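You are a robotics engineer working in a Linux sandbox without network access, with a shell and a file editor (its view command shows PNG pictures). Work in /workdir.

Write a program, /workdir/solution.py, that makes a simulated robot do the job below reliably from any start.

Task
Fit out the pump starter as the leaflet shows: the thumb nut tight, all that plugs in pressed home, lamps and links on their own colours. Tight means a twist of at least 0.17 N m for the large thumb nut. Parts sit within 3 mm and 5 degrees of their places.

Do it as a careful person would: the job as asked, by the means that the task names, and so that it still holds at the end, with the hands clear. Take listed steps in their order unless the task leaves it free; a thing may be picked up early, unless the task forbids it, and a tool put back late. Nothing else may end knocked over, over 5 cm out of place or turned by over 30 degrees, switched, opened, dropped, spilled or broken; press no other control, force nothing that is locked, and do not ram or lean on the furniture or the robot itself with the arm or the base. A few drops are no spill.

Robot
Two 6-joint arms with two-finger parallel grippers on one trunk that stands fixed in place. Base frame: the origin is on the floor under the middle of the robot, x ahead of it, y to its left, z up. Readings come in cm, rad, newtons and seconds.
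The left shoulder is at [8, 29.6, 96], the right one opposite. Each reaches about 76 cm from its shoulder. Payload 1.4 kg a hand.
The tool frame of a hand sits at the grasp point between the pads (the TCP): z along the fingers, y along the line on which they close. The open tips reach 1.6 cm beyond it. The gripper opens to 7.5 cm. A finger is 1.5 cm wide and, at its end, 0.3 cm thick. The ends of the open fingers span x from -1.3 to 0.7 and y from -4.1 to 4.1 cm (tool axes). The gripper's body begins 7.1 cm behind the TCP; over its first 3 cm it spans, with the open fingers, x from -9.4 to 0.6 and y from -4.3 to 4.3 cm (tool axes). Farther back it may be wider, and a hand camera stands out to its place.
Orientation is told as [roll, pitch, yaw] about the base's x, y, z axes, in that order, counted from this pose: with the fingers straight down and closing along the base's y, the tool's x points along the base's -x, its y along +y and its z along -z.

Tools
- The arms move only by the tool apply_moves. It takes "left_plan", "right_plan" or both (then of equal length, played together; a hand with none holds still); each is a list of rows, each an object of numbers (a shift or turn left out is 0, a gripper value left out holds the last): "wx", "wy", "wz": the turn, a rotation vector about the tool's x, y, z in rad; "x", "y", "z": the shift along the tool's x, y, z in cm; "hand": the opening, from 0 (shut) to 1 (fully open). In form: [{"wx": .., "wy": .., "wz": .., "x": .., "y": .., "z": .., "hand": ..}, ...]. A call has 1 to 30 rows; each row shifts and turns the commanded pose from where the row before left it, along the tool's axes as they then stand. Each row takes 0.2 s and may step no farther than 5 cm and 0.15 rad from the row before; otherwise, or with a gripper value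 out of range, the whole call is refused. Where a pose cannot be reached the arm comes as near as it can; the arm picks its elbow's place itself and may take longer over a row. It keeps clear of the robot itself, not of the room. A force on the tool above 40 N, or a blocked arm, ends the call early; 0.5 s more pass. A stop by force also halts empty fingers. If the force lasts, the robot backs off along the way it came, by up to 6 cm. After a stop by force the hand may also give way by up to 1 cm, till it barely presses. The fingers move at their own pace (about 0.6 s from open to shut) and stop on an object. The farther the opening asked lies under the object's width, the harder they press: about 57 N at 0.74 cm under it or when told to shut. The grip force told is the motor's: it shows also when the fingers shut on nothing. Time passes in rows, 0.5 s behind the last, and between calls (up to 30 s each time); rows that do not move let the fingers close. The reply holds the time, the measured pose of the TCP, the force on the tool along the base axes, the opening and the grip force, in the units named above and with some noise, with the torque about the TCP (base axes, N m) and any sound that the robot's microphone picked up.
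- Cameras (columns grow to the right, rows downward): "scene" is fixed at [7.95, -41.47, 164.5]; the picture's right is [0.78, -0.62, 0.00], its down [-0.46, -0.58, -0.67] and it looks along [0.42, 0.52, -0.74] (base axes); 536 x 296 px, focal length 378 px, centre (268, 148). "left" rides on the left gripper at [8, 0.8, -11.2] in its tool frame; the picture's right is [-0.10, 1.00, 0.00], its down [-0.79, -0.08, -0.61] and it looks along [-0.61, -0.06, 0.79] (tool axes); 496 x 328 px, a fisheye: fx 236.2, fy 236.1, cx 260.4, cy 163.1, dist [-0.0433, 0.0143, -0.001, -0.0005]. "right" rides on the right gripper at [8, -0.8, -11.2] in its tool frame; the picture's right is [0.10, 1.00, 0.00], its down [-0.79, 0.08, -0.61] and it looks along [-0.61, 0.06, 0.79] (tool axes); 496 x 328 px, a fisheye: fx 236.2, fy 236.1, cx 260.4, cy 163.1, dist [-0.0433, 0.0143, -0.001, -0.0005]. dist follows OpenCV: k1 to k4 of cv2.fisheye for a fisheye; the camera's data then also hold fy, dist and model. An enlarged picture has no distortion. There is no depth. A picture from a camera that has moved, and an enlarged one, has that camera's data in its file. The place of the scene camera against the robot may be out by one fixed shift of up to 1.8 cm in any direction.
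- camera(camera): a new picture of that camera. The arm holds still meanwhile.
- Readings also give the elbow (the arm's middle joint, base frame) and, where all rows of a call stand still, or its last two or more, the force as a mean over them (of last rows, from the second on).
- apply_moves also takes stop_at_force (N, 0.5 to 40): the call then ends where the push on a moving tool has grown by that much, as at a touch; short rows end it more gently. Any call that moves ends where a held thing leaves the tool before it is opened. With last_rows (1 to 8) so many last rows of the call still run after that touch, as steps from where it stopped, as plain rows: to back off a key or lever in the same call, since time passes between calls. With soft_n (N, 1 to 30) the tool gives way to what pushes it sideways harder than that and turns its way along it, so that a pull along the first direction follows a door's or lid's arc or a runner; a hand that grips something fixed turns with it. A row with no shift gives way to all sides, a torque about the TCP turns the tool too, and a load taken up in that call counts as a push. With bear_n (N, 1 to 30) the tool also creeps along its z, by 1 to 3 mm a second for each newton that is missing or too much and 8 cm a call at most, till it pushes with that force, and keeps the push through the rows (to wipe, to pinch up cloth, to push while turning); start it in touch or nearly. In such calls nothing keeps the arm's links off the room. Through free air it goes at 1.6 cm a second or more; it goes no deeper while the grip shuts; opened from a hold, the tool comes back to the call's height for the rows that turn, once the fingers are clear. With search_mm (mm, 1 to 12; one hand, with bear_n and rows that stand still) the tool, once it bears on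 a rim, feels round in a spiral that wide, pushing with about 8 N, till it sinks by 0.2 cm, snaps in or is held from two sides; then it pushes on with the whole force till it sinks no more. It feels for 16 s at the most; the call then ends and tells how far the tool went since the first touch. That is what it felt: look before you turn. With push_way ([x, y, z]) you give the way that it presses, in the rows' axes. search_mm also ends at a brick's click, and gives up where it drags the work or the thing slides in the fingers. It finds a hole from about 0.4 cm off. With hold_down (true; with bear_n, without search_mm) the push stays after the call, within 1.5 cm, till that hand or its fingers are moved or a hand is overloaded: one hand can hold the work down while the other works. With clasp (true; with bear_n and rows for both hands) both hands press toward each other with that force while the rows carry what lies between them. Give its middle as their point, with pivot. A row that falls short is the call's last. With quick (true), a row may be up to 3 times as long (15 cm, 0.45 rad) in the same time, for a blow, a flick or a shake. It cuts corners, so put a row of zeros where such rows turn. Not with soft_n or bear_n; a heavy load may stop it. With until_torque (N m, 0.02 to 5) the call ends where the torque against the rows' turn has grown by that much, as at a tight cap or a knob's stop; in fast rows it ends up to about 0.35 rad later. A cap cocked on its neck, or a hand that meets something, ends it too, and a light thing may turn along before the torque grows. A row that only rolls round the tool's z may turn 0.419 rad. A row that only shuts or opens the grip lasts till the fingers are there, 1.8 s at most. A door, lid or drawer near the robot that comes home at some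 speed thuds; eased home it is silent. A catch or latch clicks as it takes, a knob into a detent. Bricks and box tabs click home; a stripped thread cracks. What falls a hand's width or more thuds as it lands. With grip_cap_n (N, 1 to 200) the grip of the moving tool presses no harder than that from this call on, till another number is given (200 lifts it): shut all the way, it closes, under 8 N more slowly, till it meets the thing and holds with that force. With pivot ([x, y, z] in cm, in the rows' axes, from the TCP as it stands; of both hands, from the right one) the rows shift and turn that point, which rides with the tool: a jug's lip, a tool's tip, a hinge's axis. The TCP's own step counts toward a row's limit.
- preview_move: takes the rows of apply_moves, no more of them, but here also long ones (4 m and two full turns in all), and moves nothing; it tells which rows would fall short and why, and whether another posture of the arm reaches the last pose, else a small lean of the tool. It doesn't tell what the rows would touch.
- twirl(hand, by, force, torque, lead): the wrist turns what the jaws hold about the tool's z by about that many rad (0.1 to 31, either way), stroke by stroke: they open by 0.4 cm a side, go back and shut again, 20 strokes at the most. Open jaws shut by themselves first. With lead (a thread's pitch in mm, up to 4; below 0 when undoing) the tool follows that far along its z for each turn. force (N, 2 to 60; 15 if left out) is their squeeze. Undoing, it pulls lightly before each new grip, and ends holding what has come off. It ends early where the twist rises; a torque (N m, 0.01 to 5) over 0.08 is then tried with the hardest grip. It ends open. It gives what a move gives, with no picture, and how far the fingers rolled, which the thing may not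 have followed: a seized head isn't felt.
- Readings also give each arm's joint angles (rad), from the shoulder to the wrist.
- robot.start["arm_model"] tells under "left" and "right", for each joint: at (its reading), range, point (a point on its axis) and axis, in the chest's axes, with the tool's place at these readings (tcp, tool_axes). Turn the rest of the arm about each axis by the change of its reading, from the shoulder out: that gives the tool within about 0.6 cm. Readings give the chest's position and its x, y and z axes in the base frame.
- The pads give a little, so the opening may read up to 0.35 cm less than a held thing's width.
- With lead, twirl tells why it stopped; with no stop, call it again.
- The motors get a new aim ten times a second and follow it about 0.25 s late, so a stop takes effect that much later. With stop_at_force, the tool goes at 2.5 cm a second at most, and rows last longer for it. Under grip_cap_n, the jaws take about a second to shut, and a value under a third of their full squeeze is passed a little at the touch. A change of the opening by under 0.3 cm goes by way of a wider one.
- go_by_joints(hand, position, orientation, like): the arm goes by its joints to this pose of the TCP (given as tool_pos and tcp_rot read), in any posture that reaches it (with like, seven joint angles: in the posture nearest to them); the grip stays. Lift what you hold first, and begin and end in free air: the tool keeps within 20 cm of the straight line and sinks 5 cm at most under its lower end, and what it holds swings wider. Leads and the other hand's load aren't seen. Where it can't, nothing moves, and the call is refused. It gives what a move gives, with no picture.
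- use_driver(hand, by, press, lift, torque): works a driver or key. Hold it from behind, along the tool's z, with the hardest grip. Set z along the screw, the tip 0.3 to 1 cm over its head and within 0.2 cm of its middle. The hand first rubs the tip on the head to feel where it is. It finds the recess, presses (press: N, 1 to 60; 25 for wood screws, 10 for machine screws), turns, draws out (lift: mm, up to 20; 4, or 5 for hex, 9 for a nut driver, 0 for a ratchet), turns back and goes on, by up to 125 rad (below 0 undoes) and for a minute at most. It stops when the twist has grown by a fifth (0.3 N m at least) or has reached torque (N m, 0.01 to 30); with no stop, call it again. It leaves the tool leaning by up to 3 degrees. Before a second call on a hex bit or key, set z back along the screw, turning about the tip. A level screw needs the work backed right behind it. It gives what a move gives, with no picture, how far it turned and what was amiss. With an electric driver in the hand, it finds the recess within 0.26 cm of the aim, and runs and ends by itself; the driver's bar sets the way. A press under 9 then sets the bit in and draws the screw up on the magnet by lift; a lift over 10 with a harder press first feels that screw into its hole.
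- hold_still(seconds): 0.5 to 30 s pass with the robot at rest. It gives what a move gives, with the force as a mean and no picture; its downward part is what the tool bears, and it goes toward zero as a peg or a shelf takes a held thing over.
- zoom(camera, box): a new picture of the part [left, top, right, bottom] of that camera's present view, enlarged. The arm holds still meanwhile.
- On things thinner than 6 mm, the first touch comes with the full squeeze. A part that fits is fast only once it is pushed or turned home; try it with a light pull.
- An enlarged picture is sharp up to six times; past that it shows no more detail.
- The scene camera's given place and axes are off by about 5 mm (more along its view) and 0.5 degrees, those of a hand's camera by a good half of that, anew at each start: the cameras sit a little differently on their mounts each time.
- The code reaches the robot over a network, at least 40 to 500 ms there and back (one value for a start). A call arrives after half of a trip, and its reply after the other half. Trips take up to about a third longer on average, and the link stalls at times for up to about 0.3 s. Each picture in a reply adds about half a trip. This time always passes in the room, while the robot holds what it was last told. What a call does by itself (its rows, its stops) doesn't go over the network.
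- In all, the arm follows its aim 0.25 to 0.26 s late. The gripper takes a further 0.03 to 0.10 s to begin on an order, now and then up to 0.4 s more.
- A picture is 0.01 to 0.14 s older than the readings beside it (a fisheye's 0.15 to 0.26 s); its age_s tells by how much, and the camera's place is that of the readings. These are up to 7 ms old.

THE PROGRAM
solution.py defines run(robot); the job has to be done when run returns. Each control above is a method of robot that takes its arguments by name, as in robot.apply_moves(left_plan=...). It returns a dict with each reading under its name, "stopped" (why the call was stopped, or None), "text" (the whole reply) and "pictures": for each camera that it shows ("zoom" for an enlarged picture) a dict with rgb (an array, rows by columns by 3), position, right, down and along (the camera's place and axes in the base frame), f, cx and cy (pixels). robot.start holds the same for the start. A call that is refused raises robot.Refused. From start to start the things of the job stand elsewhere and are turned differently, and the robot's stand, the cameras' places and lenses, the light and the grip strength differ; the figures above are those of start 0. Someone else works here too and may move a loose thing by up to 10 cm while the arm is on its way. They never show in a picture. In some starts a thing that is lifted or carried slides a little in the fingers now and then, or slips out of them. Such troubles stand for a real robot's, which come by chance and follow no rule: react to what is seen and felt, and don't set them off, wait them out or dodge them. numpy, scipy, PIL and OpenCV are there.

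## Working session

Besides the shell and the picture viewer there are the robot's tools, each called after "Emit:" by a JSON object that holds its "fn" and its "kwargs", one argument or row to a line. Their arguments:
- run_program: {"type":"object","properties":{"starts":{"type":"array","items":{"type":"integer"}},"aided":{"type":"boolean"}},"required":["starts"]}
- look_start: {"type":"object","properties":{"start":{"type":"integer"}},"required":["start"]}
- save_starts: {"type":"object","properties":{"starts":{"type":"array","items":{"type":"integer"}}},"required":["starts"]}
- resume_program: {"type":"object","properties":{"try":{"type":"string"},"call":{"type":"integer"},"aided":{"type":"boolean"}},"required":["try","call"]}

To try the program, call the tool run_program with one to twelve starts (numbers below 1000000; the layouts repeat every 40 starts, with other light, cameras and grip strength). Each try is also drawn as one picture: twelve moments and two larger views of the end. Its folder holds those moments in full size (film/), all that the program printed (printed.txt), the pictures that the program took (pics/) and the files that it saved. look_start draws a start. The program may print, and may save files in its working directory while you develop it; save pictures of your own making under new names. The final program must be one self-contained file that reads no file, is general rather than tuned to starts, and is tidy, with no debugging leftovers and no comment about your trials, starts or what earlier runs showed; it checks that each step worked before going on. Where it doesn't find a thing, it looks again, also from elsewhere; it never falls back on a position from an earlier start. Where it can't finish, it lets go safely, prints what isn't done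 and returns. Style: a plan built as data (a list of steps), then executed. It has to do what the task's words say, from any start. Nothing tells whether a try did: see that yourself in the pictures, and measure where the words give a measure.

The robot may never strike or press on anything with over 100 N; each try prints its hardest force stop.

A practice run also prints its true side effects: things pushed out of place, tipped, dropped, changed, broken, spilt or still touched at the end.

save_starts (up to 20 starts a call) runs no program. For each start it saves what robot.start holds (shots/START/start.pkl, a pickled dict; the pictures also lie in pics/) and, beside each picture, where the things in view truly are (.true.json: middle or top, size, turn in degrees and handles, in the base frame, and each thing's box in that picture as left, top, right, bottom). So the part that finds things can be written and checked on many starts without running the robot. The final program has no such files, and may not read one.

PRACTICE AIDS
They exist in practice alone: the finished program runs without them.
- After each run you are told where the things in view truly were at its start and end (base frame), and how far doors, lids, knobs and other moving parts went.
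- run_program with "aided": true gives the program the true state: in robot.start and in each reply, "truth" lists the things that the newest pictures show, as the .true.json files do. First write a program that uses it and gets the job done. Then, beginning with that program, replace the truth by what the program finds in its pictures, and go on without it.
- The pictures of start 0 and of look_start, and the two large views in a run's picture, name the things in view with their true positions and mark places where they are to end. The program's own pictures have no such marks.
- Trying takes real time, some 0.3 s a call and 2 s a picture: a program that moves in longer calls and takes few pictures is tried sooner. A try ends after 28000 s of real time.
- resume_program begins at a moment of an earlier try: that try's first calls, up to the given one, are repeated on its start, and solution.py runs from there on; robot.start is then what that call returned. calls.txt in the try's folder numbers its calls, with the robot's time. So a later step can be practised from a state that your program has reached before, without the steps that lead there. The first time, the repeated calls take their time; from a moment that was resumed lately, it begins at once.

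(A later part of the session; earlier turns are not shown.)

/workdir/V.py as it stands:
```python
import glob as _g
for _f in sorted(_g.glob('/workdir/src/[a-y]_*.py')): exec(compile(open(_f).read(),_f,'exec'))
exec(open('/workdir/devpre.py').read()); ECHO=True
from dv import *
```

```bash
cd /workdir && sed -n 440,700p src/i_job.py; cat src/j_run.py
```

```text
        picture = hand.look_round(part, 8.0)
        if part.astray or not part.is_base:
            self.lose(part)
        part.local = None
        self.review(hand, picture)

    def topple(self, part):
        """Pushes over a thin part that stands on its edge, if the shut fingertips can get at it."""
        before, beside = self.terrain(), self.terrain(part)
        spot = np.r_[ball_of(part.body, part.pose, 0)[0][:2], top_of(part) - 0.7]
        slides = [best_slide(hand, before, beside, [spot], 1.6, way * part.pose[:2, 2])
                  for hand in self.hands.values() for way in (-3.5, 3.5)]
        cost, hand, tool, shift = min(slides, key=lambda slide: slide.cost)
        LOG("topple", cost, hand.side, shift, six_of(tool))  # DEV
        if cost == np.inf:
            return
        self.travel(hand, within_reach(hand, raised(tool, 4.0)))
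        hand.open_to(0, LIGHT_GRIP)
        for height in (1.5, 0.0):
            hand.settle(raised(tool, height), 0.3, 0.2, 2 * DEG)
        hand.move(upright(*shift) @ tool, 0.4)
        hand.rise(4.0)
        hand.open_to(FULL_OPENING)
        self.lose(part)
        self.review(hand, hand.look_at(spot, 12.0))
        self.survey(part)

    def make_way(self, part, hopeless):
        """Sets aside a loose part that makes this one much harder to take; slides one whose grasps are hopeless."""
        def cost(*without):
            route = Route(part, self.hands.values(), self.terrain(part, *without), [], spare=part.astray)
            return route.cost_from(part.pose, route.grasps.costs)

        if part.is_thin and not is_carried(part) and abs(part.pose[2, 0]) > 0.9:
            self.topple(part)
        hindered = 0 if is_carried(part) or self.is_over_seat(part, part.travel + 0.2) else cost()
        for other in self.known(part):
            if hindered > 5 and other.holder is None and not other.is_base and cost(other) < hindered - 2:
                LOG("make way", part.name, other.name, hindered, cost(other))  # DEV
                places = self.bare_places(other, lying_poses(other, STEADY, 4) if other.astray else yaws(1), 6)
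                return self.relocate(other, places, lambda place: 0.1 * max(25 - norm((place - part.pose)[:2, 3]), 0))
        shoulders = np.array([hand.arm.base[:2] for hand in self.hands.values()])
        for _ in range(3):
            if hindered >= hopeless and (part.astray or part.holder is None) and top_of(part) < self.level + 5:
                self.slide(part, ring_of(0, 0, 5, 24), lambda place: norm(shoulders - place[:2, 3], axis=1).min())
                self.survey(part)
                hindered = cost()

    def is_over_seat(self, part, height):
        """Tells whether the part lies on the board in line with its seat, and no higher above it than this."""
        if part.holder is not self.board:
            return False
        error = inv(part.seat) @ part.local
        turned = abs(math.remainder(math.atan2(error[1, 0], error[0, 0]), 2 * math.pi / part.folds))
        return norm(error[:2, 3]) < 0.3 and error[2, 3] < height and max(turned, norm(error[:2, 2])) < 7 * DEG

    def confirm(self, hand, part, height):
        """Measures the part in its seat, from a second place if in doubt; raises Trouble if it is not seated."""
        expected = part.local
        for last in (False, True):
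            part.local = expected
            picture = hand.look_round(part, 4.0)
            self.track(hand, picture, self.board)
            quality, seen, _ = self.measure(hand, picture, part, [0.1, 0.1, 0.3], 2 * DEG)
            part.local = inv(self.board.pose) @ seen
            LOG("confirm", part.name, quality, six_of(inv(part.seat) @ part.local))  # DEV
            if quality > 0.4 and self.is_over_seat(part, height):
                return
            if not last:
                hand.rise(3.0)
        if quality <= 0.4:
            self.lose(part)
        raise Trouble("it does not sit in its place")

    def set_in(self, part, forces, deep_enough):
        if not self.is_over_seat(part, 0.25) or part.is_plug and not part.snapped:
            self.insert(part, self.deliver(part), forces, deep_enough)
            hand = part.holder
            self.release(part, self.board.pose @ part.seat)
            self.confirm(hand, part, 0.25)
        part.local, part.home = part.seat, True

    def stand(self, part):
        """Sets a capacitor down in its cup."""
        self.set_in(part, (1.5, 3, 5, 7.5, 10), 0.5)

    def cover(self, part):
        """Lays the strap over the studs."""
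        self.set_in(part, (1.5, 3, 5, 7.5), 0.8)

    def plug(self, part):
        """Presses a part into its socket till it snaps home."""
        self.set_in(part, (2, 4, 8, 12, 16, 20, 25, 30), 0.4)

    def fetch(self, rest):
        """Brings the rest before the board, unless a hand can take the strap from there straight to the studs."""
        strap = self.things["strap"]
        route = self.route(strap)
        onward = route.onward()
        onward[onward > onward.min() + 2] = np.inf

        def cost_of(place):
            route.terrain = self.terrain(strap, rest, extra=[Thing(rest.name, rest.body, None, place)])
            return min(route.cost_from(place @ strap.local, onward), 20)

        if strap.holder is rest and (is_carried(rest) or cost_of(rest.pose) > 10):
            self.relocate(rest, self.bare_places(rest, yaws(18), 3), cost_of)
        elif is_carried(rest):
            self.put_back(rest)

    def put_back(self, rest):
        """Returns the rest to where it stood, or close by if that is much easier to reach; slides it the last bit."""
        terrain, outline = self.terrain(rest), skin(rest.body, 0.8)

        def cost_of(place):
            crowded = (terrain.layers[cells_of(carry(place, outline))].max(0) > self.level + 0.3).sum()
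            away = norm((place - rest.origin)[:2, 3])
            return 0.4 * away + 8 * (away > 3) + crowded ** 2

        def is_back(shift):
            return rest.origin is None or rest.pose is not None and near(rest.pose, rest.origin, shift, 20 * DEG)

        if is_carried(rest) or not is_back(3.5):
            shifts = [(0, 0), *(shift for radius in (1.2, 2.5, 4.0, 5.5) for shift in ring_of(0, 0, radius, 8))]
            self.relocate(rest, [upright(*shift) @ rest.origin for shift in shifts], cost_of)
        if not is_back(3.8):
            self.slide(rest, (rest.origin - rest.pose)[:2, 3] * [[0.35], [0.5], [0.65]], cost_of)
        if not is_back(4.3):
            raise Trouble("it is not back in its place")

    def start_thread(self, nut):
        """Sets the nut on its stud and gives it its first turn."""
        place = self.deliver(nut, [Stop(self.board.pose @ nut.seat, nut.travel, 0.0, True, FIRST_STROKE)])
        lead = self.insert(nut, place, (1.5, 3, 5), nut.travel - 0.17)
        hand, place = nut.holder, raised(place, difference(place, nut.pose)[2])
        hand.wring([place @ inv(spin) @ inv(nut.local) for spin in yaws(ROUND)[:FIRST_STROKE]], lead, -4 * UP)
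        hand.ease(lead)
        self.release(nut, place)

    def gauge(self, hand, nut):
        """Measures how high the nut stands on its stud."""
        self.confirm(hand, nut, nut.travel + 0.2)
        height = nut.local[2, 3] - nut.seat[2, 3]
        nut.local = raised(nut.seat, height)
        return height

    def screw(self, nut):
        """Runs the nut down its thread stroke by stroke, till the twist shows that it is tight."""
        if not self.is_over_seat(nut, nut.travel + 0.2):
            self.start_thread(nut)
            CHECK(self, "threaded")  # DEV
        seat, terrain = self.board.pose @ nut.seat, self.terrain(nut)
        _, hand, grasp, places = min((best_stroke(hand, terrain, seat, grasps_of(nut)) for hand in self.hands.values()),
                                     key=lambda stroke: stroke.cost)
        LOG("strokes", hand.side, len(places), six_of(grasp))  # DEV

        def tools(rise=0.0):
            return raised(places, nut.local[2, 3] - nut.seat[2, 3] + rise) @ grasp

        hand.open_to(NUT_OPENING)
        self.travel(hand, tools(2.0)[0])
        heights, twists = [], []
        for count in range(MOST_STROKES):
            if count % 3 == 0:
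                hand.settle(tools()[0], 0.25, 0.3, 2 * DEG)
                heights.append(self.gauge(hand, nut))
            hand.settle(tools()[0], 0.15, 0.2, 2 * DEG)
            if not near(hand.pose, tools()[0], 0.6, 6 * DEG):
                raise Trouble("the fingers do not get round it")
            lead = difference(hand.read, hand.aim)
            hand.open_to(0, 200 if count > 5 else LIGHT_GRIP)
            if abs(hand.width - nut.pinches[0].width) > 0.4:
                raise Trouble("the fingers did not close on it")
            not_caught = len(heights) > 3 and heights[-1] > max(heights[0] - 0.08, 0.4)
            twists += [hand.wring(third, lead, -4 * not_caught * UP) for third in np.split(tools()[1:], 3)]
            LOG("stroke", count, hand.width, hand.reply[hand.side + "_grip_force"], twists[-3:])  # DEV
            hand.open_to(NUT_OPENING)
            if min(twists[-2:]) - min(np.median(twists), FREE_TWIST) > SAFE_TWIST:
                hand.ease(lead)
                hand.rise(3.0)
                if self.gauge(hand, nut) > 0.2:
                    raise Trouble("it sticks on its thread")
                nut.home = True
                return
            hand.follow([tools(0.7)[-1], tools(0.8)[len(places) // 2], tools(0.6)[0]])
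        raise Trouble("it does not get tight")

    def shed(self, part):
        """Lets go of the held part just above bare table; a thin one that has turned on edge, at a lean."""
        hand, points, tools = part.holder, points_of(part.body, part.local), []
        rotations = [hand.pose[:3, :3], tool_rotation(0, 15 * DEG)]
        if part.is_thin and not self.holds(part):
            rotations = [rotations[1] @ turn(lean * DEG * AHEAD) for lean in (-32, 32)]
        for rotation in rotations:
            depth = -(points @ rotation[2]).min() if self.holds(part) else norm(points, axis=1).max()
            tools += [pose(rotation, place[:3, 3] + (max(depth, FINGER_END) + 0.4) * UP)
                      for place in self.bare_places(part, [pose(rotation @ part.local[:3, :3])], 3)]
        if not tools:
            raise Trouble("the table has no room for it")
        tool = tools[np.argmin(strain(hand, np.array(tools)))]
        self.travel(hand, raised(tool, 2.0))
        hand.settle(tool, 0.5, 0.3, 5 * DEG)
        hand.open_to(FULL_OPENING)
        self.lose(part)
        hand.rise(8.0)

    def put_down(self, part):
        """Lays the held part somewhere safe, or sheds it if that fails."""
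        with contextlib.suppress(Trouble):
            self.feel_grip(part)
            self.lay(part, self.bring(part, self.route(part).parking)[1])
        if is_carried(part):
            self.shed(part)

    def recover(self, keep):
        """After a mishap: frees and lifts the hand at work, which may keep this part; looks for what got away."""
        for hand in self.hands.values():
            if hand.parked or hand.pose[2, 3] > hand.arm.base[2] + 6 and not self.riders(hand):
                continue
            hand.rest()
            self.shunned.append(hand.pose)
            for part in self.riders(hand) if hand.width < 0.25 else ():
                self.lose(part)
            if not self.riders(hand):
                hand.open_to(hand.width + 1.5)
            hand.rise(4.0)
            for part in self.riders(hand):
                if part is not keep or part.unclear or not self.holds(part):
                    self.put_down(part)
            if set(self.missing()) - self.unfound and not self.riders(hand):
                hand.open_to(FULL_OPENING)
                self.review(hand, hand.look_at(np.r_[hand.pose[:2, 3], self.level], 14.0))

    def carry_out(self, step):
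        """Does one step of the plan, with a few fresh starts if need be; every other one begins with a new grasp."""
        part, self.shunned = self.things[step.part], []
        for attempt in range(ATTEMPTS):
            try:
                if attempt:
                    self.recover(keep=part if attempt % 2 else None)
                if attempt in LOOK_AFRESH and not is_carried(part) and (part.astray or part.holder is None):
                    part.holder = part.local = None
                self.survey(part, least=4 if attempt in LOOK_AFRESH or self.board.pose is None else 0)
                if part.astray and not is_carried(part) and not self.is_over_seat(part, part.travel + 0.2):
                    self.visit(part)
                self.make_way(part, np.inf if attempt < 3 else 9)
                return step.action(self, part)
            except self.mishaps as trouble:
                print(f"{part.name}: {trouble}")
                LOG("" if isinstance(trouble, Trouble) else traceback.format_exc())  # DEV
                LOG("TROUBLE", part.name, trouble)  # DEV
                CHECK(self, "trouble")  # DEV
        self.recover(keep=None)
        raise Trouble(f"the {part.name} could not be fitted")

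# ---------------------------------------------------------------- the plan

Step = namedtuple("Step", "action part")
PLAN = [
    Step(Fitter.stand, "run capacitor"),
    Step(Fitter.stand, "start capacitor"),
    Step(Fitter.fetch, "strap rest"),
    Step(Fitter.cover, "strap"),
    Step(Fitter.screw, "thumb nut"),
    Step(Fitter.put_back, "strap rest"),
    Step(Fitter.plug, "first fuse carrier"),
    Step(Fitter.plug, "second fuse carrier"),
    Step(Fitter.plug, "first relay"),
    Step(Fitter.plug, "second relay"),
    Step(Fitter.plug, "green lamp"),
    Step(Fitter.plug, "yellow lamp"),
    Step(Fitter.plug, "red lamp"),
    Step(Fitter.plug, "blue link"),
    Step(Fitter.plug, "yellow link"),
    Step(Fitter.plug, "red link"),
]


def run(robot):
    fitter, to_do = Fitter(robot), list(PLAN)
    try:
        while to_do:
            fitter.carry_out(to_do[0])
            to_do.pop(0)
            CHECK(fitter, "done")  # DEV
    except fitter.mishaps as trouble:
        print(f"Giving up ({trouble}). Not done: " + ", ".join(step.part for step in to_do))
    for hand in fitter.hands.values():
        with contextlib.suppress(*fitter.mishaps):
            fitter.park(hand)
```

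```bash
cd /workdir && cut -c1-150 runs/041_start438/calls.txt | sed -n '270,345p'; cat rl.py | head -60; cat x4.py
```

```text
270 384.6 s apply_moves
271 385.4 s apply_moves
272 386.2 s apply_moves
273 387.0 s apply_moves
274 387.8 s apply_moves
275 388.6 s apply_moves
276 389.4 s apply_moves
277 390.4 s apply_moves
278 391.1 s apply_moves
279 391.9 s apply_moves
280 392.7 s apply_moves
281 393.5 s apply_moves
282 394.3 s apply_moves
283 396.5 s apply_moves
284 397.6 s hold_still
285 397.7 s zoom
286 402.0 s apply_moves
287 403.1 s hold_still
288 403.2 s zoom
289 405.0 s apply_moves
290 406.4 s apply_moves
291 407.4 s hold_still
292 407.5 s zoom
293 407.8 s zoom
294 409.3 s apply_moves
295 410.6 s apply_moves
296 412.1 s apply_moves
297 413.4 s apply_moves
298 414.9 s apply_moves
299 416.2 s apply_moves
300 417.6 s apply_moves
301 419.0 s apply_moves
302 420.4 s apply_moves
303 421.8 s apply_moves
304 423.2 s apply_moves
305 424.6 s apply_moves
306 426.0 s apply_moves
307 427.4 s apply_moves
308 428.8 s apply_moves
309 430.2 s apply_moves
310 431.8 s apply_moves
311 433.4 s apply_moves
312 435.0 s apply_moves
313 437.2 s apply_moves
314 438.3 s hold_still
315 438.4 s zoom
316 440.2 s apply_moves
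317 441.6 s apply_moves
318 443.2 s apply_moves
319 444.8 s apply_moves
320 445.9 s hold_still
321 445.9 s zoom
322 452.8 s apply_moves
323 457.3 s apply_moves
324 459.2 s apply_moves
325 460.2 s hold_still
326 460.3 s zoom
327 462.8 s apply_moves
328 464.4 s apply_moves
329 465.5 s hold_still
330 465.5 s zoom
331 467.3 s apply_moves
332 468.3 s hold_still
333 468.4 s zoom
334 469.9 s apply_moves
335 471.3 s apply_moves
336 472.7 s apply_moves
337 474.1 s apply_moves
338 475.5 s apply_moves
339 476.9 s apply_moves
340 478.3 s apply_moves
341 479.7 s apply_moves
342 481.1 s apply_moves
343 482.7 s apply_moves
344 484.1 s apply_moves
345 486.7 s apply_moves
from V import *
def zooms(run,start):
    """call number -> picture data"""
    d=f'runs/{run:03d}_start{start}'; log=pickle.load(open(d+'/log.pkl','rb'))
    calls=[k for k,l in enumerate(log) if l[0]=='zoom']; files=sorted(glob.glob(d+'/pics/*_zoom.png'),key=lambda f:int(f.split('/')[-1].split('_')[0]))
    return dict(zip(calls,files)),log
class Fake: Refused=KeyError
def state(run,start,n):
    import glob
    p=f'runs/{run:03d}_start{start}/state_{n:04d}.pkl'; r=Fake(); st=pickle.load(open(p,'rb'))
    f=restore(r,p); return f
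import time as _time
def body(r):
    global ATTEMPTS
    ATTEMPTS=3; t0=_time.time(); play=Hand.play
    def limited(*a,**k):
        if _time.time()-t0>780: raise KeyError('time')
        return play(*a,**k)
    Hand.play=limited
    f=restore(r,'/workdir/runs/038_start345/state_0414.pkl'); s=f.things['strap']
    s.lost_at=upright(40,21,79); s.empty_grips=[s.pose]; f.shunned=[]
    f.recover(keep=None); f.carry_out(PLAN[3]); CHECK(f,'done')
    for h in f.hands.values(): f.park(h)
run=dev_run(body)
```

```bash
cd /workdir; cut -c1-150 runs/041_start438/calls.txt | sed -n '346,432p' | awk '{printf "%s %s %s | ", $1,$2,substr($4,1,4)}'; echo; cat x0.py; cat build.py; cat V.py | head -40; ls; cat src/e_arm.py | head -150
```

```text
346 487.8 hold | 347 487.9 zoom | 348 495.4 appl | 349 499.4 appl | 350 500.4 hold | 351 500.5 zoom | 352 501.7 appl | 353 502.5 appl | 354 503.6 hold | 355 503.7 zoom | 356 503.9 zoom | 357 505.3 appl | 358 506.3 appl | 359 507.1 appl | 360 507.9 appl | 361 508.6 appl | 362 509.4 appl | 363 510.3 appl | 364 511.1 appl | 365 511.9 appl | 366 512.7 appl | 367 513.5 appl | 368 514.3 appl | 369 515.3 appl | 370 516.3 appl | 371 517.3 appl | 372 518.1 appl | 373 518.9 appl | 374 519.7 appl | 375 520.8 appl | 376 521.8 appl | 377 522.9 hold | 378 523.0 zoom | 379 554.2 appl | 380 556.2 appl | 381 587.3 hold | 382 588.4 hold | 383 589.4 appl | 384 591.4 appl | 385 622.4 hold | 386 623.5 hold | 387 624.5 appl | 388 626.5 appl | 389 657.6 hold | 390 658.7 hold | 391 659.5 appl | 392 661.5 appl | 393 692.5 hold | 394 693.7 hold | 395 694.5 appl | 396 696.4 appl | 397 701.6 appl | 398 703.7 appl | 399 704.8 hold | 400 704.9 zoom | 401 707.8 appl | 402 710.5 appl | 403 711.6 hold | 404 711.7 zoom | 405 715.0 appl | 406 717.1 appl | 407 718.2 hold | 408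 718.3 zoom | 409 721.3 appl | 410 724.0 appl | 411 725.1 hold | 412 725.1 zoom | 413 757.8 appl | 414 759.9 appl | 415 761.0 hold | 416 761.1 zoom | 417 764.1 appl | 418 766.8 appl | 419 767.9 hold | 420 768.0 zoom | 421 771.4 appl | 422 773.5 appl | 423 774.6 hold | 424 774.7 zoom | 425 777.6 appl | 426 780.3 appl | 427 781.4 hold | 428 781.4 zoom | 429 812.5 appl | 430 815.2 appl | 
run=dev_run(run)
import sys,glob,re
src=''.join(open(f).read() for f in sorted(glob.glob('/workdir/src/[a-y]_*.py')))
if len(sys.argv)>1:
    src+='\n\n'+open('/workdir/devpre.py').read()+'\n'+''.join(open(f).read() for f in sys.argv[1:])
else:
    src=''.join(l for l in src.splitlines(True) if not l.rstrip().endswith('# DEV'))
compile(src,'s','exec');open('/workdir/solution.py','w').write(src)
import glob as _g
for _f in sorted(_g.glob('/workdir/src/[a-y]_*.py')): exec(compile(open(_f).read(),_f,'exec'))
exec(open('/workdir/devpre.py').read()); ECHO=True
from dv import *
L
V.py
board_poses.pkl
build.py
bundle.pkl
bundle.py
colfit.py
devlib.py
devpre.py
dims.json
dv.py
e1.py
e10.py
e11.py
e12.py
e13.py
e14.py
e15.py
e16.py
e17.py
e18.py
e19.py
e2.py
e20.py
e21.py
e22.py
e23.py
e3.py
e4.py
e5.py
e6.py
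e7.py
e8.py
e9.py
ed.py
err.pkl
fingfit.py
kin.py
lint.py
models.py
mont.py
o1.txt
o2.txt
old
p0.txt
p1.txt
pics
plot.py
replay.py
resnap.py
rl.py
runs
shots
solution.py
src
src_020
src_022
src_023
src_025
src_029
src_031
src_032
src_038
src_040
start0
summ.py
t1.py
t10.py
t11.py
t12.py
t13.py
t14.py
t15.py
t16.py
t17.py
t18.py
t19.py
t2.py
t20.py
t21.py
t22.py
t23.py
t24.py
t25.py
t26.py
t27.py
t28.py
t29.py
t3.py
t30.py
t31.py
t32.py
t33.py
t34.py
t35.py
t36.py
t37.py
t38.py
t39.py
t4.py
t40.py
t41.py
t42.py
t43.py
t44.py
t5.py
t6.py
t7.py
t8.py
t9.py
t_arm.py
t_block.py
t_err.py
t_find.py
t_log.py
t_mem.py
t_off.py
t_plan.py
t_plan2.py
t_plan3.py
t_plan4.py
t_plan5.py
t_stiff.py
t_stiff2.py
t_strap.py
t_tab.py
v
x0.py
x1.py
x2.py
x3.py
x4.py
# ---------------------------------------------------------------- the arms

def read_pose(reply, side):
    return pose(Rotation.from_euler("xyz", reply[side + "_tcp_rot"]).as_matrix() @ FINGERS_DOWN,
                reply[side + "_tool_pos"])


def camera_pose(data):
    return pose(square_axes([data["right"], data["down"], data["along"]]), data["position"])


class Arm:
    """The joints of one arm in closed form: a swivel, three parallel hinges, a wrist hinge and a roll."""
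    STIFFNESS = np.array([8000, 8000, 8000, 1000, 1000, 1000])
    LEAST_REACH = 0.4

    def __init__(self, start, side):
        model = start["arm_model"][side]
        chest = pose(square_axes(start["chest axes"]), start["chest position"])
        joints = [k for k, (low, high) in enumerate(model["range"]) if high > low]
        self.ranges = np.array(model["range"])[joints]
        points = carry(chest, model["point"])[joints]
        axes = unit(np.array(model["axis"])[joints] @ chest[:3, :3].T)
        tool = chest @ pose(square_axes(model["tool_axes"]), model["tcp"])
        wrist = points[5] + axes[5] * ((points[4] - points[5]) @ axes[5])
        self.wrist = carry(inv(tool), wrist)
        self.base = np.r_[points[0, :2], points[1, 2]]
        self.lengths = norm(np.diff([self.base, *points[1:4], wrist], axis=0), axis=1)
        angles, own_axes = self.chain(tool[None])[:2]
        self.reference, self.signs = angles[0], np.sign(dot(own_axes[0], axes))
        self.readings = np.array(model["at"])[joints]

    def chain(self, tools):
        """For a stack of tool poses: the joints' angles, axes and points, and the reach left over."""
        offset, upper, lower, link = self.lengths
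        across, along = tools[:, :3, 0], tools[:, :3, 2]
        wrist = tools[:, :3, :3] @ self.wrist + tools[:, :3, 3]
        out = unit((wrist - self.base) * [1, 1, 0])
        normal = np.cross(UP, out)
        last = unit(along - dot(along, normal)[:, None] * normal)
        shoulder, hinge, hinge_axis = self.base + offset * out, wrist - link * last, np.cross(normal, last)
        span = norm(hinge - shoulder, axis=1)
        rise = np.arctan2((hinge - shoulder)[:, 2], dot(hinge - shoulder, out))
        bends = [np.arccos(np.clip((a * a + span ** 2 - b * b) / (2 * a * span), -1, 1))
                 for a, b in ((upper, lower), (lower, upper))]
        elbow = shoulder + upper * (np.cos(rise + bends[0])[:, None] * out + np.sin(rise + bends[0])[:, None] * UP)
        angles = [np.arctan2(out[:, 1], out[:, 0]), -rise - bends[0], bends[0] + bends[1],
                  rise - bends[1] - np.arctan2(last[:, 2], dot(last, out)),
                  np.arctan2(-dot(along, normal), dot(along, last)),
                  np.arctan2(dot(np.cross(hinge_axis, across), along), dot(hinge_axis, across))]
        axes = [UP + 0 * out, normal, normal, normal, hinge_axis, along]
        points = [self.base + 0 * out, shoulder, elbow, hinge, wrist, wrist]
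        return np.stack(angles, 1), np.stack(axes, 1), np.stack(points, 1), upper + lower - span

    def slack(self, tools):
        """How much reach (cm) and how much turn of the most strained joint (rad) each pose leaves."""
        angles, _, _, reach = self.chain(tools)
        readings = self.readings + self.signs * wrap(angles - self.reference)
        return reach, np.minimum(readings - self.ranges[:, 0], self.ranges[:, 1] - readings).min(1)

    def drawn_in(self, tools):
        """The tool poses, each brought nearer to the shoulder if it would stretch the arm out straight."""
        _, _, points, reach = self.chain(tools)
        inward = unit(points[:, 1] - points[:, 3]) * np.maximum(self.LEAST_REACH - reach, 0)[:, None]
        return offset_by(tools, np.c_[inward, 0 * inward])

    def jacobians(self, tools):
        angles, axes, points, _ = self.chain(tools)
        return np.concatenate([np.cross(axes, tools[:, None, :3, 3] - points), axes], 2).transpose(0, 2, 1), angles

    def bent(self, tool, changes):
        """The tool's pose once each joint has turned on by so much."""
        _, axes, points, _ = self.chain(tool[None])
        for rotation, point in zip(turn(axes[0] * changes[:, None])[::-1], points[0, ::-1]):
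            tool = pose(rotation, point - rotation @ point) @ tool
        return tool

    def give(self, tool, point, force, torque=(0, 0, 0)):
        """How far each soft joint must be aimed ahead to push with a force (N) at a point, and a torque (N cm)."""
        wrench = np.r_[force, np.cross(point - tool[:3, 3], force) + torque]
        return self.jacobians(tool[None])[0][0].T @ wrench / self.STIFFNESS


class PoseErrors:
    """Learns from sightings where the tool truly is for each reading: a Gaussian process over the joints."""
    SMOOTH = np.diag([0.13] * 3 + [0.003] * 3) ** 2
    RECENT = np.diag([0.05] * 3 + [0.002] * 3) ** 2
    NOISE = np.diag([0.01] * 3 + [0.0005] * 3) ** 2

    def __init__(self, arm):
        self.arm, self.sightings = arm, []
        self.pivot = arm.base * [1, 0, 1] + 30 * AHEAD

    def features(self, tools):
        jacobians, angles = self.arm.jacobians(tools)
        rigid = np.zeros((len(tools), 6, 12))
        rigid[:, :3, :3] = 0.15 * tools[:, :3, :3]
        rigid[:, 3:, 3:6] = 0.003 * tools[:, :3, :3]
        rigid[:, :3, 6:9] = np.eye(3)
        rigid[:, :3, 9:] = np.cross(np.eye(3), tools[:, None, :3, 3] - self.pivot).transpose(0, 2, 1)
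        rigid[:, 3:, 9:] = np.eye(3)
        rigid[:, :, 9:] *= [0.003, 0.003, 0.05]
        shapes = [0.021 + 0 * angles, 0.0033 * np.sin(angles), 0.0033 * np.cos(angles)]
        return np.concatenate([rigid] + [jacobians * shape[:, None] for shape in shapes], 2), angles

    def likeness(self, angles):
        return np.exp(-((angles[:, None] - self.angles) ** 2).sum(2))

    def learn(self, read, true, doubt):
        """Takes in one sighting; `doubt` is the covariance of the true pose in its own frame."""
        lever = adjoint(pose(true[:3, :3]))
        error, doubt = difference(read, true), lever @ doubt @ lever.T + self.NOISE
        if self.sightings and self.sightings[-1][0] is read:
            _, earlier, earlier_doubt = self.sightings.pop()
            gain = earlier_doubt @ inv(earlier_doubt + doubt)
            error, doubt = earlier + gain @ (error - earlier), gain @ doubt
        self.sightings.append((read, error, doubt))
        reads, errors, doubts = map(np.array, zip(*self.sightings))
        features, self.angles = self.features(reads)
        features, order = features.reshape(6 * len(reads), -1), np.arange(len(reads))
        recency = 0.6 ** np.abs(order[:, None] - order)
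        kernel = features @ features.T + np.kron(self.likeness(self.angles), self.SMOOTH)
        kernel += np.kron(recency, self.RECENT)
        for k, noise in enumerate(doubts):
            kernel[6 * k:6 * k + 6, 6 * k:6 * k + 6] += noise
        weights = np.linalg.solve(kernel, errors.ravel())
        self.linear = features.T @ weights
        self.local = weights.reshape(-1, 6) @ self.SMOOTH
        self.latest = recency[-1] @ weights.reshape(-1, 6) @ self.RECENT

    def errors(self, reads):
        if not self.sightings:
            return np.zeros((len(reads), 6))
        features, angles = self.features(reads)
        return features @ self.linear + self.likeness(angles) @ self.local + self.latest

    def true(self, read):
        return offset_by(read, self.errors(read[None])[0])

    def reads(self, tools, rounds=3):
        """The readings at which the tool truly has each of these poses."""
        reads = tools
        for _ in range(rounds):
            reads = offset_by(tools, -self.errors(reads))
        return reads
```

```bash
cd /workdir && cat src/c_kit.py | sed -n 1,193p | cut -c1-170; ls runs/041_start438/pics | tail -40 | tr '\n' ' '
```

```text
# ---------------------------------------------------------------- the kit and the gripper

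PIN_LENGTH = 0.9
SOCKET_TOP = 2.46
TRAY_TOP = 1.4
PLATE_TOP = 1.19
CAP_HEIGHT = 6.6
STRAP_THICKNESS = 0.6
STUD = (4.6, 4.6)
STUD_TOP = 9.3
BETWEEN_RIBS = [(x, y, 0.68) for x in (-1.5, 1.5) for y in (-0.4, 0, 0.4)]
ROUND = 36

Pinch = namedtuple("Pinch", "centre axis width depths cost", defaults=[0.0])
Spin = namedtuple("Spin", "angle wider cost", defaults=[0.0, 0.0])


class Thing:
    """A rigid thing; `local` is its pose on its holder, or in the room if it stands on the table."""
    folds, astray, is_base, home = 1, False, True, False

    def __init__(self, name, body, holder=None, local=None):
        self.name, self.body, self.holder, self.local = name, body, holder, local

    @property
    def is_round(self):
        return self.folds == ROUND

    @property
    def pose(self):
        if self.holder is None:
            return self.local
        outer = self.holder.pose
        return None if outer is None else outer @ self.local


class Part(Thing):
    """A thing to fit: `seat` is its place on the board, and it begins to engage `travel` above that.

    It looks the same in `folds` turns about its own axis.
    """
    is_base = is_printed = is_thin = False

    def __init__(self, name, body, seat, travel, pinches, folds, holder=None, local=None):
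        super().__init__(name, body, holder, local)
        self.seat, self.travel, self.pinches, self.folds = seat, travel, pinches, folds
        self.set_down = self.take_up = spins(folds if self.is_round else 1)
        self.doubt = self.held_width = self.origin = self.last_rest = self.lost_at = None
        self.is_plug = seat[2, 3] == SOCKET_TOP
        self.snapped = self.unclear = False
        self.empty_grips = []


def spins(count):
    """The turns in which a part may be set down; an oblong one had rather not be reversed."""
    return [Spin(2 * math.pi * k / count, cost=2.5 * k * (count == 2)) for k in range(count)]


def is_long(thing):
    return radius_of(thing.body) > 4


def pins(places, radius):
    return [drum(x, y, radius, -PIN_LENGTH, 0.1, BRASS, 0.1) for x, y in places]


def make_capacitor(name, y, radius, colour):
    can = with_glossy_top(drum(0, 0, radius, 0, CAP_HEIGHT, colour, 0.14))
    body = Body([can, drum(0, 0, 0.34, 6.4, 7.3, SHINY, 0.1)], [circle_mark(0, 0, CAP_HEIGHT - 0.02, radius - 0.07)])
    pinches = [Pinch((0, 0, z), LEFT, 2 * radius, (1.1,), cost)
               for z, cost in ((5.0, 0.0), (5.6, 0.4), (3.4, 1.0), (1.6, 1.5))]
    capacitor = Part(name, body, upright(STUD[0], y, PLATE_TOP), 1.8, pinches, ROUND)
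    capacitor.is_printed = True
    return capacitor


def make_rest():
    """The strap's rest is a base that can also be carried, by the ends of one or both of its ribs."""
    body = Body([block(0, 0, 4.83, 9.97, 0, 0.68, WOOD, 0.02, 0.17),
                 *(block(0, y, 4.58, 0.82, 0.58, 1.7, WOOD, 0.08) for y in (-1.7, 1.7))])
    pinches = [Pinch((x, y, z), LEFT, width, (0.1, 0.25), cost) for x in (-1.95, -1.8, 1.8, 1.95) for z in (1.3, 1.45)
               for y, width, cost in ((0, 4.22, 0.0), (-1.7, 0.82, 1.0), (1.7, 0.82, 1.0))]
    rest = Part("strap rest", body, np.eye(4), 0.0, pinches, 1)
    rest.is_base = True
    return rest


def make_strap(rest):
    rim = block(0, 0, 2.13, 8.73, 0, 1, WHITE, 0.0, 0.6).points[:20, :2]
    face = [Mark(at_height(rim, STRAP_THICKNESS - 0.02), UP, WHITE)]
    face += [circle_mark(0, y, STRAP_THICKNESS, radius) for y, radius in ((-3.2, 0.55), (0, 0.43), (3.2, 0.55))]
    body = Body([block(0, 0, 2.2, 8.8, 0, STRAP_THICKNESS, SHINY, 0.065, 0.64)], face)
    body = joined(body, moved(Body([], face), pose(FINGERS_DOWN, STRAP_THICKNESS * UP)))
    # Leaned pads meet two opposite edges of the strap, and the upper pad has the lesser overlap.
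    pinches = [Pinch((0, y, 0.3), turn([0, lean, 0]) @ AHEAD, 2.2 * math.cos(lean) + 0.6 * abs(math.sin(lean)),
                     [overlap + 1.1 * abs(math.sin(lean)) - 0.3 * math.cos(lean)], (lean / (25 * DEG)) ** 2 + risk)
               for lean in np.array([-25, -20, -15, -8, 0, 8, 15, 20, 25]) * DEG
               for overlap, risk in ((0.36, 1.6), (0.54, 0.2), (0.75, 0.0)) for y in (-0.45, 0.45)]
    pinches.append(Pinch((0, 0, STRAP_THICKNESS), AHEAD, 2.2, (0.06, 0.13, 0.2), 0.5))
    seat = upright(*STUD, PLATE_TOP + CAP_HEIGHT)
    strap = Part("strap", body, seat, STUD_TOP - seat[2, 3], pinches, 2, rest, upright(0, 0, 1.7))
    strap.is_thin = True
    # Met askew, the loose strap turns into line with the pads as they close.
    strap.take_up = [Spin(skew, 2.2 / math.cos(skew) - 2.2 + 1.5 * abs(math.tan(skew)), (skew / (30 * DEG)) ** 2)
                     for skew in np.arange(-60, 61, 10) * DEG]
    return strap


def make_nut():
    body = Body([with_glossy_top(drum(0, 0, 1.18, 0.39, 1.4, BRASS, 0.08)), drum(0, 0, 0.87, 0, 0.44, BRASS, 0.02)],
                [circle_mark(0, 0, 1.4, 0.36), circle_mark(0, 0, 1.39, 1.14)])
    seat = upright(*STUD, PLATE_TOP + CAP_HEIGHT + STRAP_THICKNESS)
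    return Part("thumb nut", body, seat, STUD_TOP - seat[2, 3],
                [Pinch((0, 0, 1.05), LEFT, 2.38, (0.3, 0.45))], ROUND)


def make_fuse(name, y, tray, slot):
    body = Body([block(0, 0, 5.0, 2.2, 0, 1.215, WHITE, 0.21), block(0, 0, 3.81, 1.61, 1.1, 3.01, WHITE, 0.31),
                 *pins([(-1.6, 0), (1.6, 0)], 0.23)])
    pinches = [Pinch((0, 0, 2.2), LEFT, 1.61, (0.4, 0.6, 0.8)), Pinch((0, 0, 2.2), AHEAD, 3.81, (0.4, 0.6), 1.0)]
    return Part(name, body, upright(3.79, y, SOCKET_TOP), PIN_LENGTH, pinches, 2,
                tray, upright(3.61, slot, TRAY_TOP))


def make_relay(name, y, tray, slot):
    corners = np.array([[1.08, -1.11, 1.18], [1.08, 1.11, 1.18], [1.08, 1.11, 2.81], [1.08, -1.11, 2.81]])
    labels = [Mark(corners * [side, 1, 1], side * AHEAD, WHITE) for side in (-1, 1)]
    body = Body([block(0, 0, 2.2, 2.8, 0, 0.7, BLACK, 0.08), block(0, 0, 2.16, 2.73, 0.45, 3.52, ORANGE, 0.25),
                 *pins([(x, y) for x in (-0.55, 0.55) for y in (-0.8, 0.8)], 0.14)], labels)
    pinches = [Pinch((0, 0, 2.3), axis, width, (0.9,)) for axis, width in ((LEFT, 2.73), (AHEAD, 2.16))]
    return Part(name, body, upright(-1.6, y, SOCKET_TOP), PIN_LENGTH, pinches, 2,
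                tray, upright(-4.2, slot, TRAY_TOP))


def make_lamp(name, colour, y, tray, slot):
    dome = lathe(0, 0, [(0.77, 0.8), (0.77, 2.0), (0.665, 2.43), (0.43, 2.575)], colour)
    body = Body([drum(0, 0, 0.9, 0, 0.8, SHINY, 0.05), dome, *pins([(0, 0)], 0.4)])
    return Part(name, body, upright(-2.19, y, SOCKET_TOP), PIN_LENGTH,
                [Pinch((0, 0, 1.65), LEFT, 1.54, (0.35, 0.5, 0.65))], ROUND, tray, upright(3.0, slot, TRAY_TOP))


def make_link(name, colour, y, tray, slot):
    body = Body([block(0, 0, 1.18, 3.0, 0, 1.2, colour, 0.14), block(0, 0, 1.14, 2.17, 1.1, 2.41, colour, 0.18),
                 *pins([(0, -0.95), (0, 0.95)], 0.2)])
    pinches = [Pinch((0, 0, 1.6), AHEAD, 1.16, (0.6, 0.8)), Pinch((0, 0, 0.85), LEFT, 3.0, (0.15, 0.3, 0.45), 0.3)]
    return Part(name, body, upright(-5.9, y, SOCKET_TOP), PIN_LENGTH, pinches, 2,
                tray, upright(-3.0, slot, TRAY_TOP))


def make_kit():
    """The board, the trays and the parts, by name."""
    fuse_block = Thing("fuse block", Body([block(0, 0, 15.0, 11.2, 0, TRAY_TOP, WOOD, 0.11, 0.27)]))
    lamp_block = Thing("lamp block", Body([block(0, 0, 10.4, 14.0, 0, TRAY_TOP, WOOD, 0.11, 0.27)]))
    rest = make_rest()
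    fuses = [make_fuse("first fuse carrier", -4.2, fuse_block, -2.8),
             make_fuse("second fuse carrier", -8.6, fuse_block, 2.8)]
    relays = [make_relay("first relay", 3.2, fuse_block, -2.8), make_relay("second relay", 8.4, fuse_block, 2.8)]
    lamps = [make_lamp("green lamp", GREEN, -9.39, lamp_block, 4.4),
             make_lamp("yellow lamp", YELLOW, -5.49, lamp_block, -4.4),
             make_lamp("red lamp", RED, -1.59, lamp_block, 0.0)]
    links = [make_link("blue link", BLUE, -4.19, lamp_block, 0.0),
             make_link("yellow link", YELLOW, 1.01, lamp_block, 4.6),
             make_link("red link", RED, 6.2, lamp_block, -4.6)]
    solids = [block(0, 0, 15.6, 23.58, 0.61, PLATE_TOP, PLATE, 0.14, 0.7),
              drum(STUD[0], 7.8, 2.27, 1.16, 3.0, BLACK, 0.12), drum(STUD[0], 1.4, 2.025, 1.16, 3.0, BLACK, 0.12),
              drum(*STUD, 0.29, PLATE_TOP, STUD_TOP, SHINY, 0.1)]
    solids += [block(*p.seat[:2, 3], 5.73, 2.58, 1.16, SOCKET_TOP, WHITE, 0.125) for p in fuses]
    solids += [block(*p.seat[:2, 3], 2.55, 3.15, 1.16, SOCKET_TOP, BLACK, 0.125) for p in relays]
    solids += [drum(*p.seat[:2, 3], 1.23, 1.16, SOCKET_TOP, p.body.solids[1].colour, 0.125) for p in lamps]
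    solids += [block(*p.seat[:2, 3], 1.67, 3.56, 1.16, SOCKET_TOP, p.body.solids[0].colour, 0.125) for p in links]
    things = [Thing("board", Body(solids)), fuse_block, lamp_block, rest,
              make_capacitor("start capacitor", 7.8, 1.99, BLACK), make_capacitor("run capacitor", 1.4, 1.75, WHITE),
              make_strap(rest), make_nut(), *fuses, *relays, *lamps, *links]
    return {thing.name: thing for thing in things}


FINGER_END = 1.56
FINGER_TIP = [(0.48, 0.05, 1.51), (0.48, 0.25, 1.51), (-0.55, 0.05, 1.51), (-0.55, 0.25, 1.51)]
FINGER_KINK = [(0.51, 0.06, -1.21), (0.51, 0.72, -1.21), (-1.66, 0.04, 0.27), (-1.66, 0.29, 0.27)]
FINGER_ROOT = [(0.52, 0.35, -4.5), (0.52, 2.09, -4.5), (-5.96, 0.32, -4.5), (-5.96, 1.27, -4.5)]
FINGER_BASE = [(0.52, 0.45, -7.1), (0.52, 2.9, -7.1), (-8.4, 0.45, -7.1), (-8.4, 2.9, -7.1)]
PALM = Body([block(-4.4, 0, 10.0, 9.6, -10.1, -7.1, BLACK), drum(-4.4, 0, 3.6, -21.0, -10.1, BLACK)])
CAMERA_STALK = Body([Solid(np.r_[block(8.4, 0, 2.6, 4.2, -13.2, -10.4, BLACK).points,
                                 block(-1, 0, 2.0, 3.0, -18.5, -16.0, BLACK).points], BLACK)])


def fingers_at(width):
    """Both fingers in the tool frame; their outline is exact near the tips only."""
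    pieces = [(FINGER_TIP + FINGER_KINK, True), (FINGER_KINK + FINGER_ROOT, True), (FINGER_ROOT + FINGER_BASE, False)]
    return Body([Solid((np.array(points) + [0, width / 2, 0]) * [1, side, 1], BLACK, 0.05, outlined)
                 for side in (1, -1) for points, outlined in pieces])


327_zoom.json 327_zoom.png 328_zoom.json 328_zoom.png 351_zoom.json 351_zoom.png 358_zoom.json 358_zoom.png 363_zoom.json 363_zoom.png 367_zoom.json 367_zoom.png 370_zoom.json 370_zoom.png 385_zoom.json 385_zoom.png 390_zoom.json 390_zoom.png 394_zoom.json 394_zoom.png 395_zoom.json 395_zoom.png 418_zoom.json 418_zoom.png 445_zoom.json 445_zoom.png 449_zoom.json 449_zoom.png 453_zoom.json 453_zoom.png 457_zoom.json 457_zoom.png 462_zoom.json 462_zoom.png 466_zoom.json 466_zoom.png 470_zoom.json 470_zoom.png 474_zoom.json 474_zoom.png 
```

Emit:
{"fn": "save_starts", "kwargs": {
  "starts": [438,439]
}}

```text
shots/438: start.pkl, pics/000_scene.true.json, pics/000_right.true.json, pics/000_left.true.json
shots/439: start.pkl, pics/000_scene.true.json, pics/000_right.true.json, pics/000_left.true.json
```

```bash
cd /workdir && cat t_plan5.py | head -50; cat devpre.py | head -120; sed -n 1,135p src/g_bench.py
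```

```text
from t_plan import *
import V; V.ECHO=False
def fitter_of(i):
    b=bench_of(i); b.__class__=Fitter; v=b.table_votes
    v[100:500,150:600]=0; v[145:500,150:532]=1; v[337:500,280:430]=0
    b.ground=74+b.strange_heights(); return b
if __name__=='__main__':
  order=[s.part for s in PLAN]
  if len(sys.argv)>3: order=[order[int(k)] for k in sys.argv[3].split(',')]
  for i in range(int(sys.argv[1]),40,int(sys.argv[2])):
    b=fitter_of(i); out=[]; t=time.time()
    for n in order:
        p=b.things[n]; r=b.route(p); m=r.taking()
        out.append(f'{m.cost:4.1f}{m.hand.side[0]}{"+" if len(r.stops)>1 else " "}'); p.holder,p.local,p.home=b.board,p.seat,True
    print(f'{i:2d}',''.join(out),f'{time.time()-t:.0f}s',flush=True)
import pickle, time, traceback
np.set_printoptions(suppress=True,precision=3,linewidth=200)
class Log:
    me=None
    def __init__(s,robot):
        Log.me=s; s.r=robot; s.start=robot.start; s.Refused=robot.Refused; s.log=[('start',{},s.slim(robot.start))]; s.t0=time.time(); s.shown=0; s.pics=0
    def slim(s,r):
        d={k:v for k,v in r.items() if k not in('pictures',)}
        d['pictures']={c:{k:v for k,v in p.items() if k!='rgb'} for c,p in r.get('pictures',{}).items()}
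        return d
    def __getattr__(s,n):
        def f(**k):
            if s.log[-1][0]=='zoom': SNAPS[len(s.log)-1]=snap(Fitter.me)
            r=getattr(s.r,n)(**k); s.log.append((n,k,s.slim(r)))
            if r.get('stopped'): LOG('STOPPED',r['stopped'])
            extra=[l for l in r['text'].split('\n') if n!='zoom' and not l.startswith(('head pan','clock','left_','right_','chest','left joints','right joints','stops so far'))]
            if extra: LOG('SAID',extra)
            return r
        return f
    def save(s): pickle.dump(s.log,open('log.pkl','wb')); pickle.dump(COLOURS,open('colours.pkl','wb')); pickle.dump(SNAPS,open('snaps.pkl','wb'))
LINES=[]
def LOG(*a):
    m=Log.me
    line=(f'[{len(m.log)-1+BASE} {time.time()-m.t0:.0f}s] ' if m else '')+' '.join(str(round(float(x),3)) if isinstance(x,(float,np.floating)) else str(x) for x in a)
    LINES.append(line)
    if ECHO: print(line)
ECHO=False
def overlay(pc,items,others=(),scale=1):
    im=cv2.resize(pc.rgb,None,fx=scale,fy=scale,interpolation=cv2.INTER_CUBIC)
    for body,T in items:
        e=visible_edges(pc,body,T,others,6.)
        if not len(e.points): continue
        _,px,n=project_edges(pc,e,T); d,w=find_edges(pc,px,n,e.colours,1)
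        for p,dd,ww in zip(px,d,w):
            cv2.circle(im,tuple(np.round(((p+.5)*scale-.5)*8).astype(int)),6,(0,255,0) if abs(dd)<1.8 and ww>.12 else (255,0,255),-1,cv2.LINE_AA,3)
    return im
SHOWING=True; COLOURS=[]
def SHOW(pictures,body,fit,others,name):
    m=Log.me
    if m and SHOWING:
        m.shown+=1
        if fit.quality>.68:
            pc=pictures[0]; u=np.stack(np.meshgrid(np.arange(2,pc.size[0],4),np.arange(2,pc.size[1],4)),-1); sh=u.shape[:2]; u=u.reshape(-1,2)
            rays=unit(np.c_[(u-pc.centre)/pc.f,np.ones(len(u))]); dep,lab=first_hits([(body,fit.pose)],np.zeros(3),rays)
            lab[first_hits(others,np.zeros(3),rays,.4)[0]<dep-.5]=-1
            L=lab.reshape(sh).astype(np.float32); k=np.ones((3,3)); ok=((cv2.erode(L,k)==L)&(cv2.dilate(L,k)==L)).ravel()&(lab>=0)
            idx=pc.index[u[:,1],u[:,0]]
            for c in np.unique(lab[ok]): COLOURS.append((name,int(c),np.random.permutation(idx[ok&(lab==c)])[:150].astype(np.int32)))
        cv2.imwrite(f'fit_{len(m.log)-1+BASE:04d}_{name.replace(" ","_")}.jpg',overlay(pictures[0],[(body,fit.pose)],others)[...,::-1],[1,88])
BASE=0
def CHECK(f,tag):
    m=Log.me
    if not m: return
    n=len(m.log)-1+BASE
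    def hn(h): return None if h is None else h.side if isinstance(h,Hand) else h.name
    st={'start':getattr(f,'start0',m.start),'things':{k:(hn(t.holder),t.local,getattr(t,'doubt',None),getattr(t,'home',False),{a:getattr(t,a,None) for a in('astray','held_width','last_rest','snapped','origin','seat')}) for k,t in f.things.items()},'votes':f.table_votes.astype(np.float16),
        'hands':{s:{k:v for k,v in h.__dict__.items() if k not in('robot','arm','errors','lens','reply')}|{'sightings':h.errors.sightings,'reply':m.slim(h.reply)} for s,h in f.hands.items()}}
    pickle.dump(st,open(f'state_{n:04d}.pkl','wb')); LOG('CHECK',tag,n)
    open('lines.txt','w').write('\n'.join(LINES)+'\n')
    if tag in('done','trouble'): m.save()
def restore(r,path):
    global BASE
    st=pickle.load(open(path,'rb')); BASE=int(path[-8:-4]); r.start=st['start']; f=Fitter(r); f.start0=st['start']
    for k,(h,l,*more) in st['things'].items():
        f.things[k].doubt,f.things[k].home=more[:2]; f.things[k].__dict__.update(*more[2:])
        if f.things[k].astray: f.things[k].set_down=spins(f.things[k].folds)
        if h=='board' and f.things[k].home: l=f.things[k].seat
        f.things[k].holder=None if h is None else f.hands.get(h) or f.things[h]; f.things[k].local=l
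    f.table_votes=st['votes'].astype(np.float32); f.ground=f.level+f.strange_heights()
    for s,d in st['hands'].items():
        h=f.hands[s]; si=d.pop('sightings'); h.__dict__.update(d)
        if si:
            h.errors.sightings=si[:-1]; rd,e,db=si[-1]; true=offset_by(rd,e); lv=inv(adjoint(pose(true[:3,:3])))
            h.errors.learn(rd.copy(),true,lv@(db-PoseErrors.NOISE)@lv.T)
    return f
def dev_run(body):
    def run(robot):
        r=Log(robot)
        try: body(r)
        except Exception: LOG(traceback.format_exc()); print(traceback.format_exc().strip().split("\n")[-1][-100:])
        finally:
            r.save(); open('lines.txt','w').write('\n'.join(LINES)+'\n')
    return run
SNAPS={}
def snap(f):
    def hn(h): return None if h is None else h.side if isinstance(h,Hand) else h.name
    return {'things':{k:(hn(t.holder),t.local,getattr(t,'doubt',None),getattr(t,'home',False)) for k,t in f.things.items()},
            'hands':{s:dict(pose=h.pose,mount=h.mount,width=h.width,gain=h.gain,side=s) for s,h in f.hands.items()}}
_init=Fitter.__init__
def _hook(s,r): Fitter.me=s; _init(s,r)
Fitter.__init__=_hook
# ---------------------------------------------------------------- what is where

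CELL = 0.2
GRID_ORIGIN = np.array([5.0, -60.0])
GRID_SHAPE = (500, 600)
GOOD_FIT = 0.5
SHAKY, STEADY = 8 * DEG, 18 * DEG
LOOKOUTS = [("left", 34, 20, 0), ("right", 34, -10, 0), ("left", 38, 26, 15), ("right", 40, -16, -5),
            ("left", 40, 12, -12), ("right", 38, -4, 15), ("left", 30, 16, 0), ("right", 30, -14, -15)]


def cells_of(points):
    cells = ((points[..., :2] - GRID_ORIGIN) / CELL + 0.5).astype(np.int32)
    return np.clip(cells[..., 0], 0, GRID_SHAPE[0] - 1), np.clip(cells[..., 1], 0, GRID_SHAPE[1] - 1)


def disc(radius):
    size = 2 * round(radius / CELL) + 1
    return cv2.getStructuringElement(cv2.MORPH_ELLIPSE, (size, size))


def opened(cells, radius):
    """The cells without their specks and slivers."""
    return cv2.morphologyEx(cells.astype(np.uint8), cv2.MORPH_OPEN, disc(radius))


def levelled(frame, like):
    """The frame set down the way that `like` rests, keeping its own place and heading."""
    change = frame[:3, :3] @ like[:3, :3].T
    heading = math.atan2(change[1, 0] - change[0, 1], change[0, 0] + change[1, 1])
    return pose(turn([0, 0, heading]) @ like[:3, :3], np.r_[frame[:2, 3], like[2, 3]])


def points_of(body, frame):
    return carry(frame, np.concatenate([solid.points for solid in body.solids]))


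def ball_of(body, frame, margin):
    """The middle of a body at this pose, and a radius that takes it in with a margin."""
    points = points_of(body, frame)
    middle = (points.min(0) + points.max(0)) / 2
    return middle, norm(points - middle, axis=1).max() + margin


def half_turns(thing):
    """The half turns about x, y and z that leave the outline of the thing's largest solid as it is."""
    centre = pose(place=max(thing.body.solids, key=lambda solid: solid.radius).centre)
    return [centre @ pose(turn(math.pi * axis)) @ inv(centre) for axis in np.eye(3)]


def usual_way(thing, frame):
    """The rest looks the same both ways round, the strap both ways up; this turn makes their poses the usual ones."""
    if thing.name == "strap rest" and frame[0, 0] < 0:
        return half_turns(thing)[2]
    return half_turns(thing)[1] if thing.name == "strap" and frame[2, 2] < 0 else np.eye(4)


def as_before(part, frame):
    """Of the two poses in which an oblong part looks the same, the one that is turned more as it last was."""
    before = part.lost_at if part.pose is None else part.pose
    is_reversed = part.folds == 2 and before is not None and (frame * before)[:3, :2].sum() < 0
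    return frame @ half_turns(part)[2] if is_reversed else frame


def on_edge_near(part, frame, level):
    """The poses of a thin part that stands on its long edge, side by side along this pose."""
    rest = next(rest for rest in resting_poses(part, SHAKY) if abs(rest[2, 2]) < 0.5)
    heading = math.atan2(frame[1, 1], frame[0, 1]) - math.atan2(rest[1, 1], rest[0, 1])
    return [upright(*frame[:2, 3], level, heading) @ rest @ upright(0, 0, aside) for aside in (-1, 0, 1)]


def improved(best, rivals, margin):
    """The best guess so far, unless one of its rivals scores higher by this margin."""
    rival = max(rivals, key=lambda guess: guess.score, default=best)
    return rival if rival.score > best.score + margin else best


def is_carried(thing):
    return thing.holder is not None and (isinstance(thing.holder, Hand) or is_carried(thing.holder))


class Bench:
    """The things on the table as last seen, and the ways of seeing them."""

    def __init__(self, robot):
        self.things = make_kit()
        self.board = self.things["board"]
        self.hands = {side: Hand(robot, side) for side in ("left", "right")}
        self.table_votes = np.full(GRID_SHAPE, -1, np.float32)
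        self.ground = np.zeros(GRID_SHAPE, np.float32)
        self.shunned = []

    @property
    def level(self):
        return self.board.local[2, 3]

    def riders(self, thing):
        return [other for other in self.things.values() if other.holder is thing]

    def assembly(self, thing):
        return joined(thing.body, *(moved(rider.body, rider.local) for rider in self.riders(thing)))

    def known(self, without=None):
        """The things whose places are known, less one of them and what lies on that."""
        return [thing for thing in self.things.values()
                if thing.pose is not None and (without is None or without not in (thing, thing.holder))]

    def terrain(self, *without, extra=()):
        standing = [thing for thing in self.known() if thing not in without and not is_carried(thing)]
        return Terrain(self.ground, standing + list(extra), self.shunned)

    def nearest_base(self, part, frame):
        """The board, block or rest that is nearest to being under the part at this pose."""
        spot = np.r_[frame[:2, 3], self.level + 0.65]
        return min((thing for thing in self.known(part) if thing.is_base and thing.holder is None),
                   key=lambda base: base.body.solids[0].gap(carry(inv(base.pose), spot)))

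    def is_on_table(self, part, frame):
        return any(norm(frame[2, 2:] - raised(rest, self.level)[2, 2:]) < 0.05 for rest in resting_poses(part, SHAKY))

    def distance(self, frame):
        """How far a pose is from the nearer shoulder."""
        return min(norm(frame[:3, 3] - hand.arm.base) for hand in self.hands.values())

    def lodge(self, part, frame):
        """Notes that a part lies at this pose: squarely on the table, or else on the nearest base."""
        flat, frame = self.is_on_table(part, frame), frame @ usual_way(part, frame)
        part.holder = None if flat else self.nearest_base(part, frame)
        part.local = frame if flat else inv(part.holder.pose) @ frame

    def lose(self, part):
        """Notes that a part may now lie anywhere, and any way up."""
        if part.pose is not None:
            part.lost_at = part.pose if part.lost_at is None else part.lost_at
            part.last_rest = part.last_rest if is_carried(part) else part.pose
```

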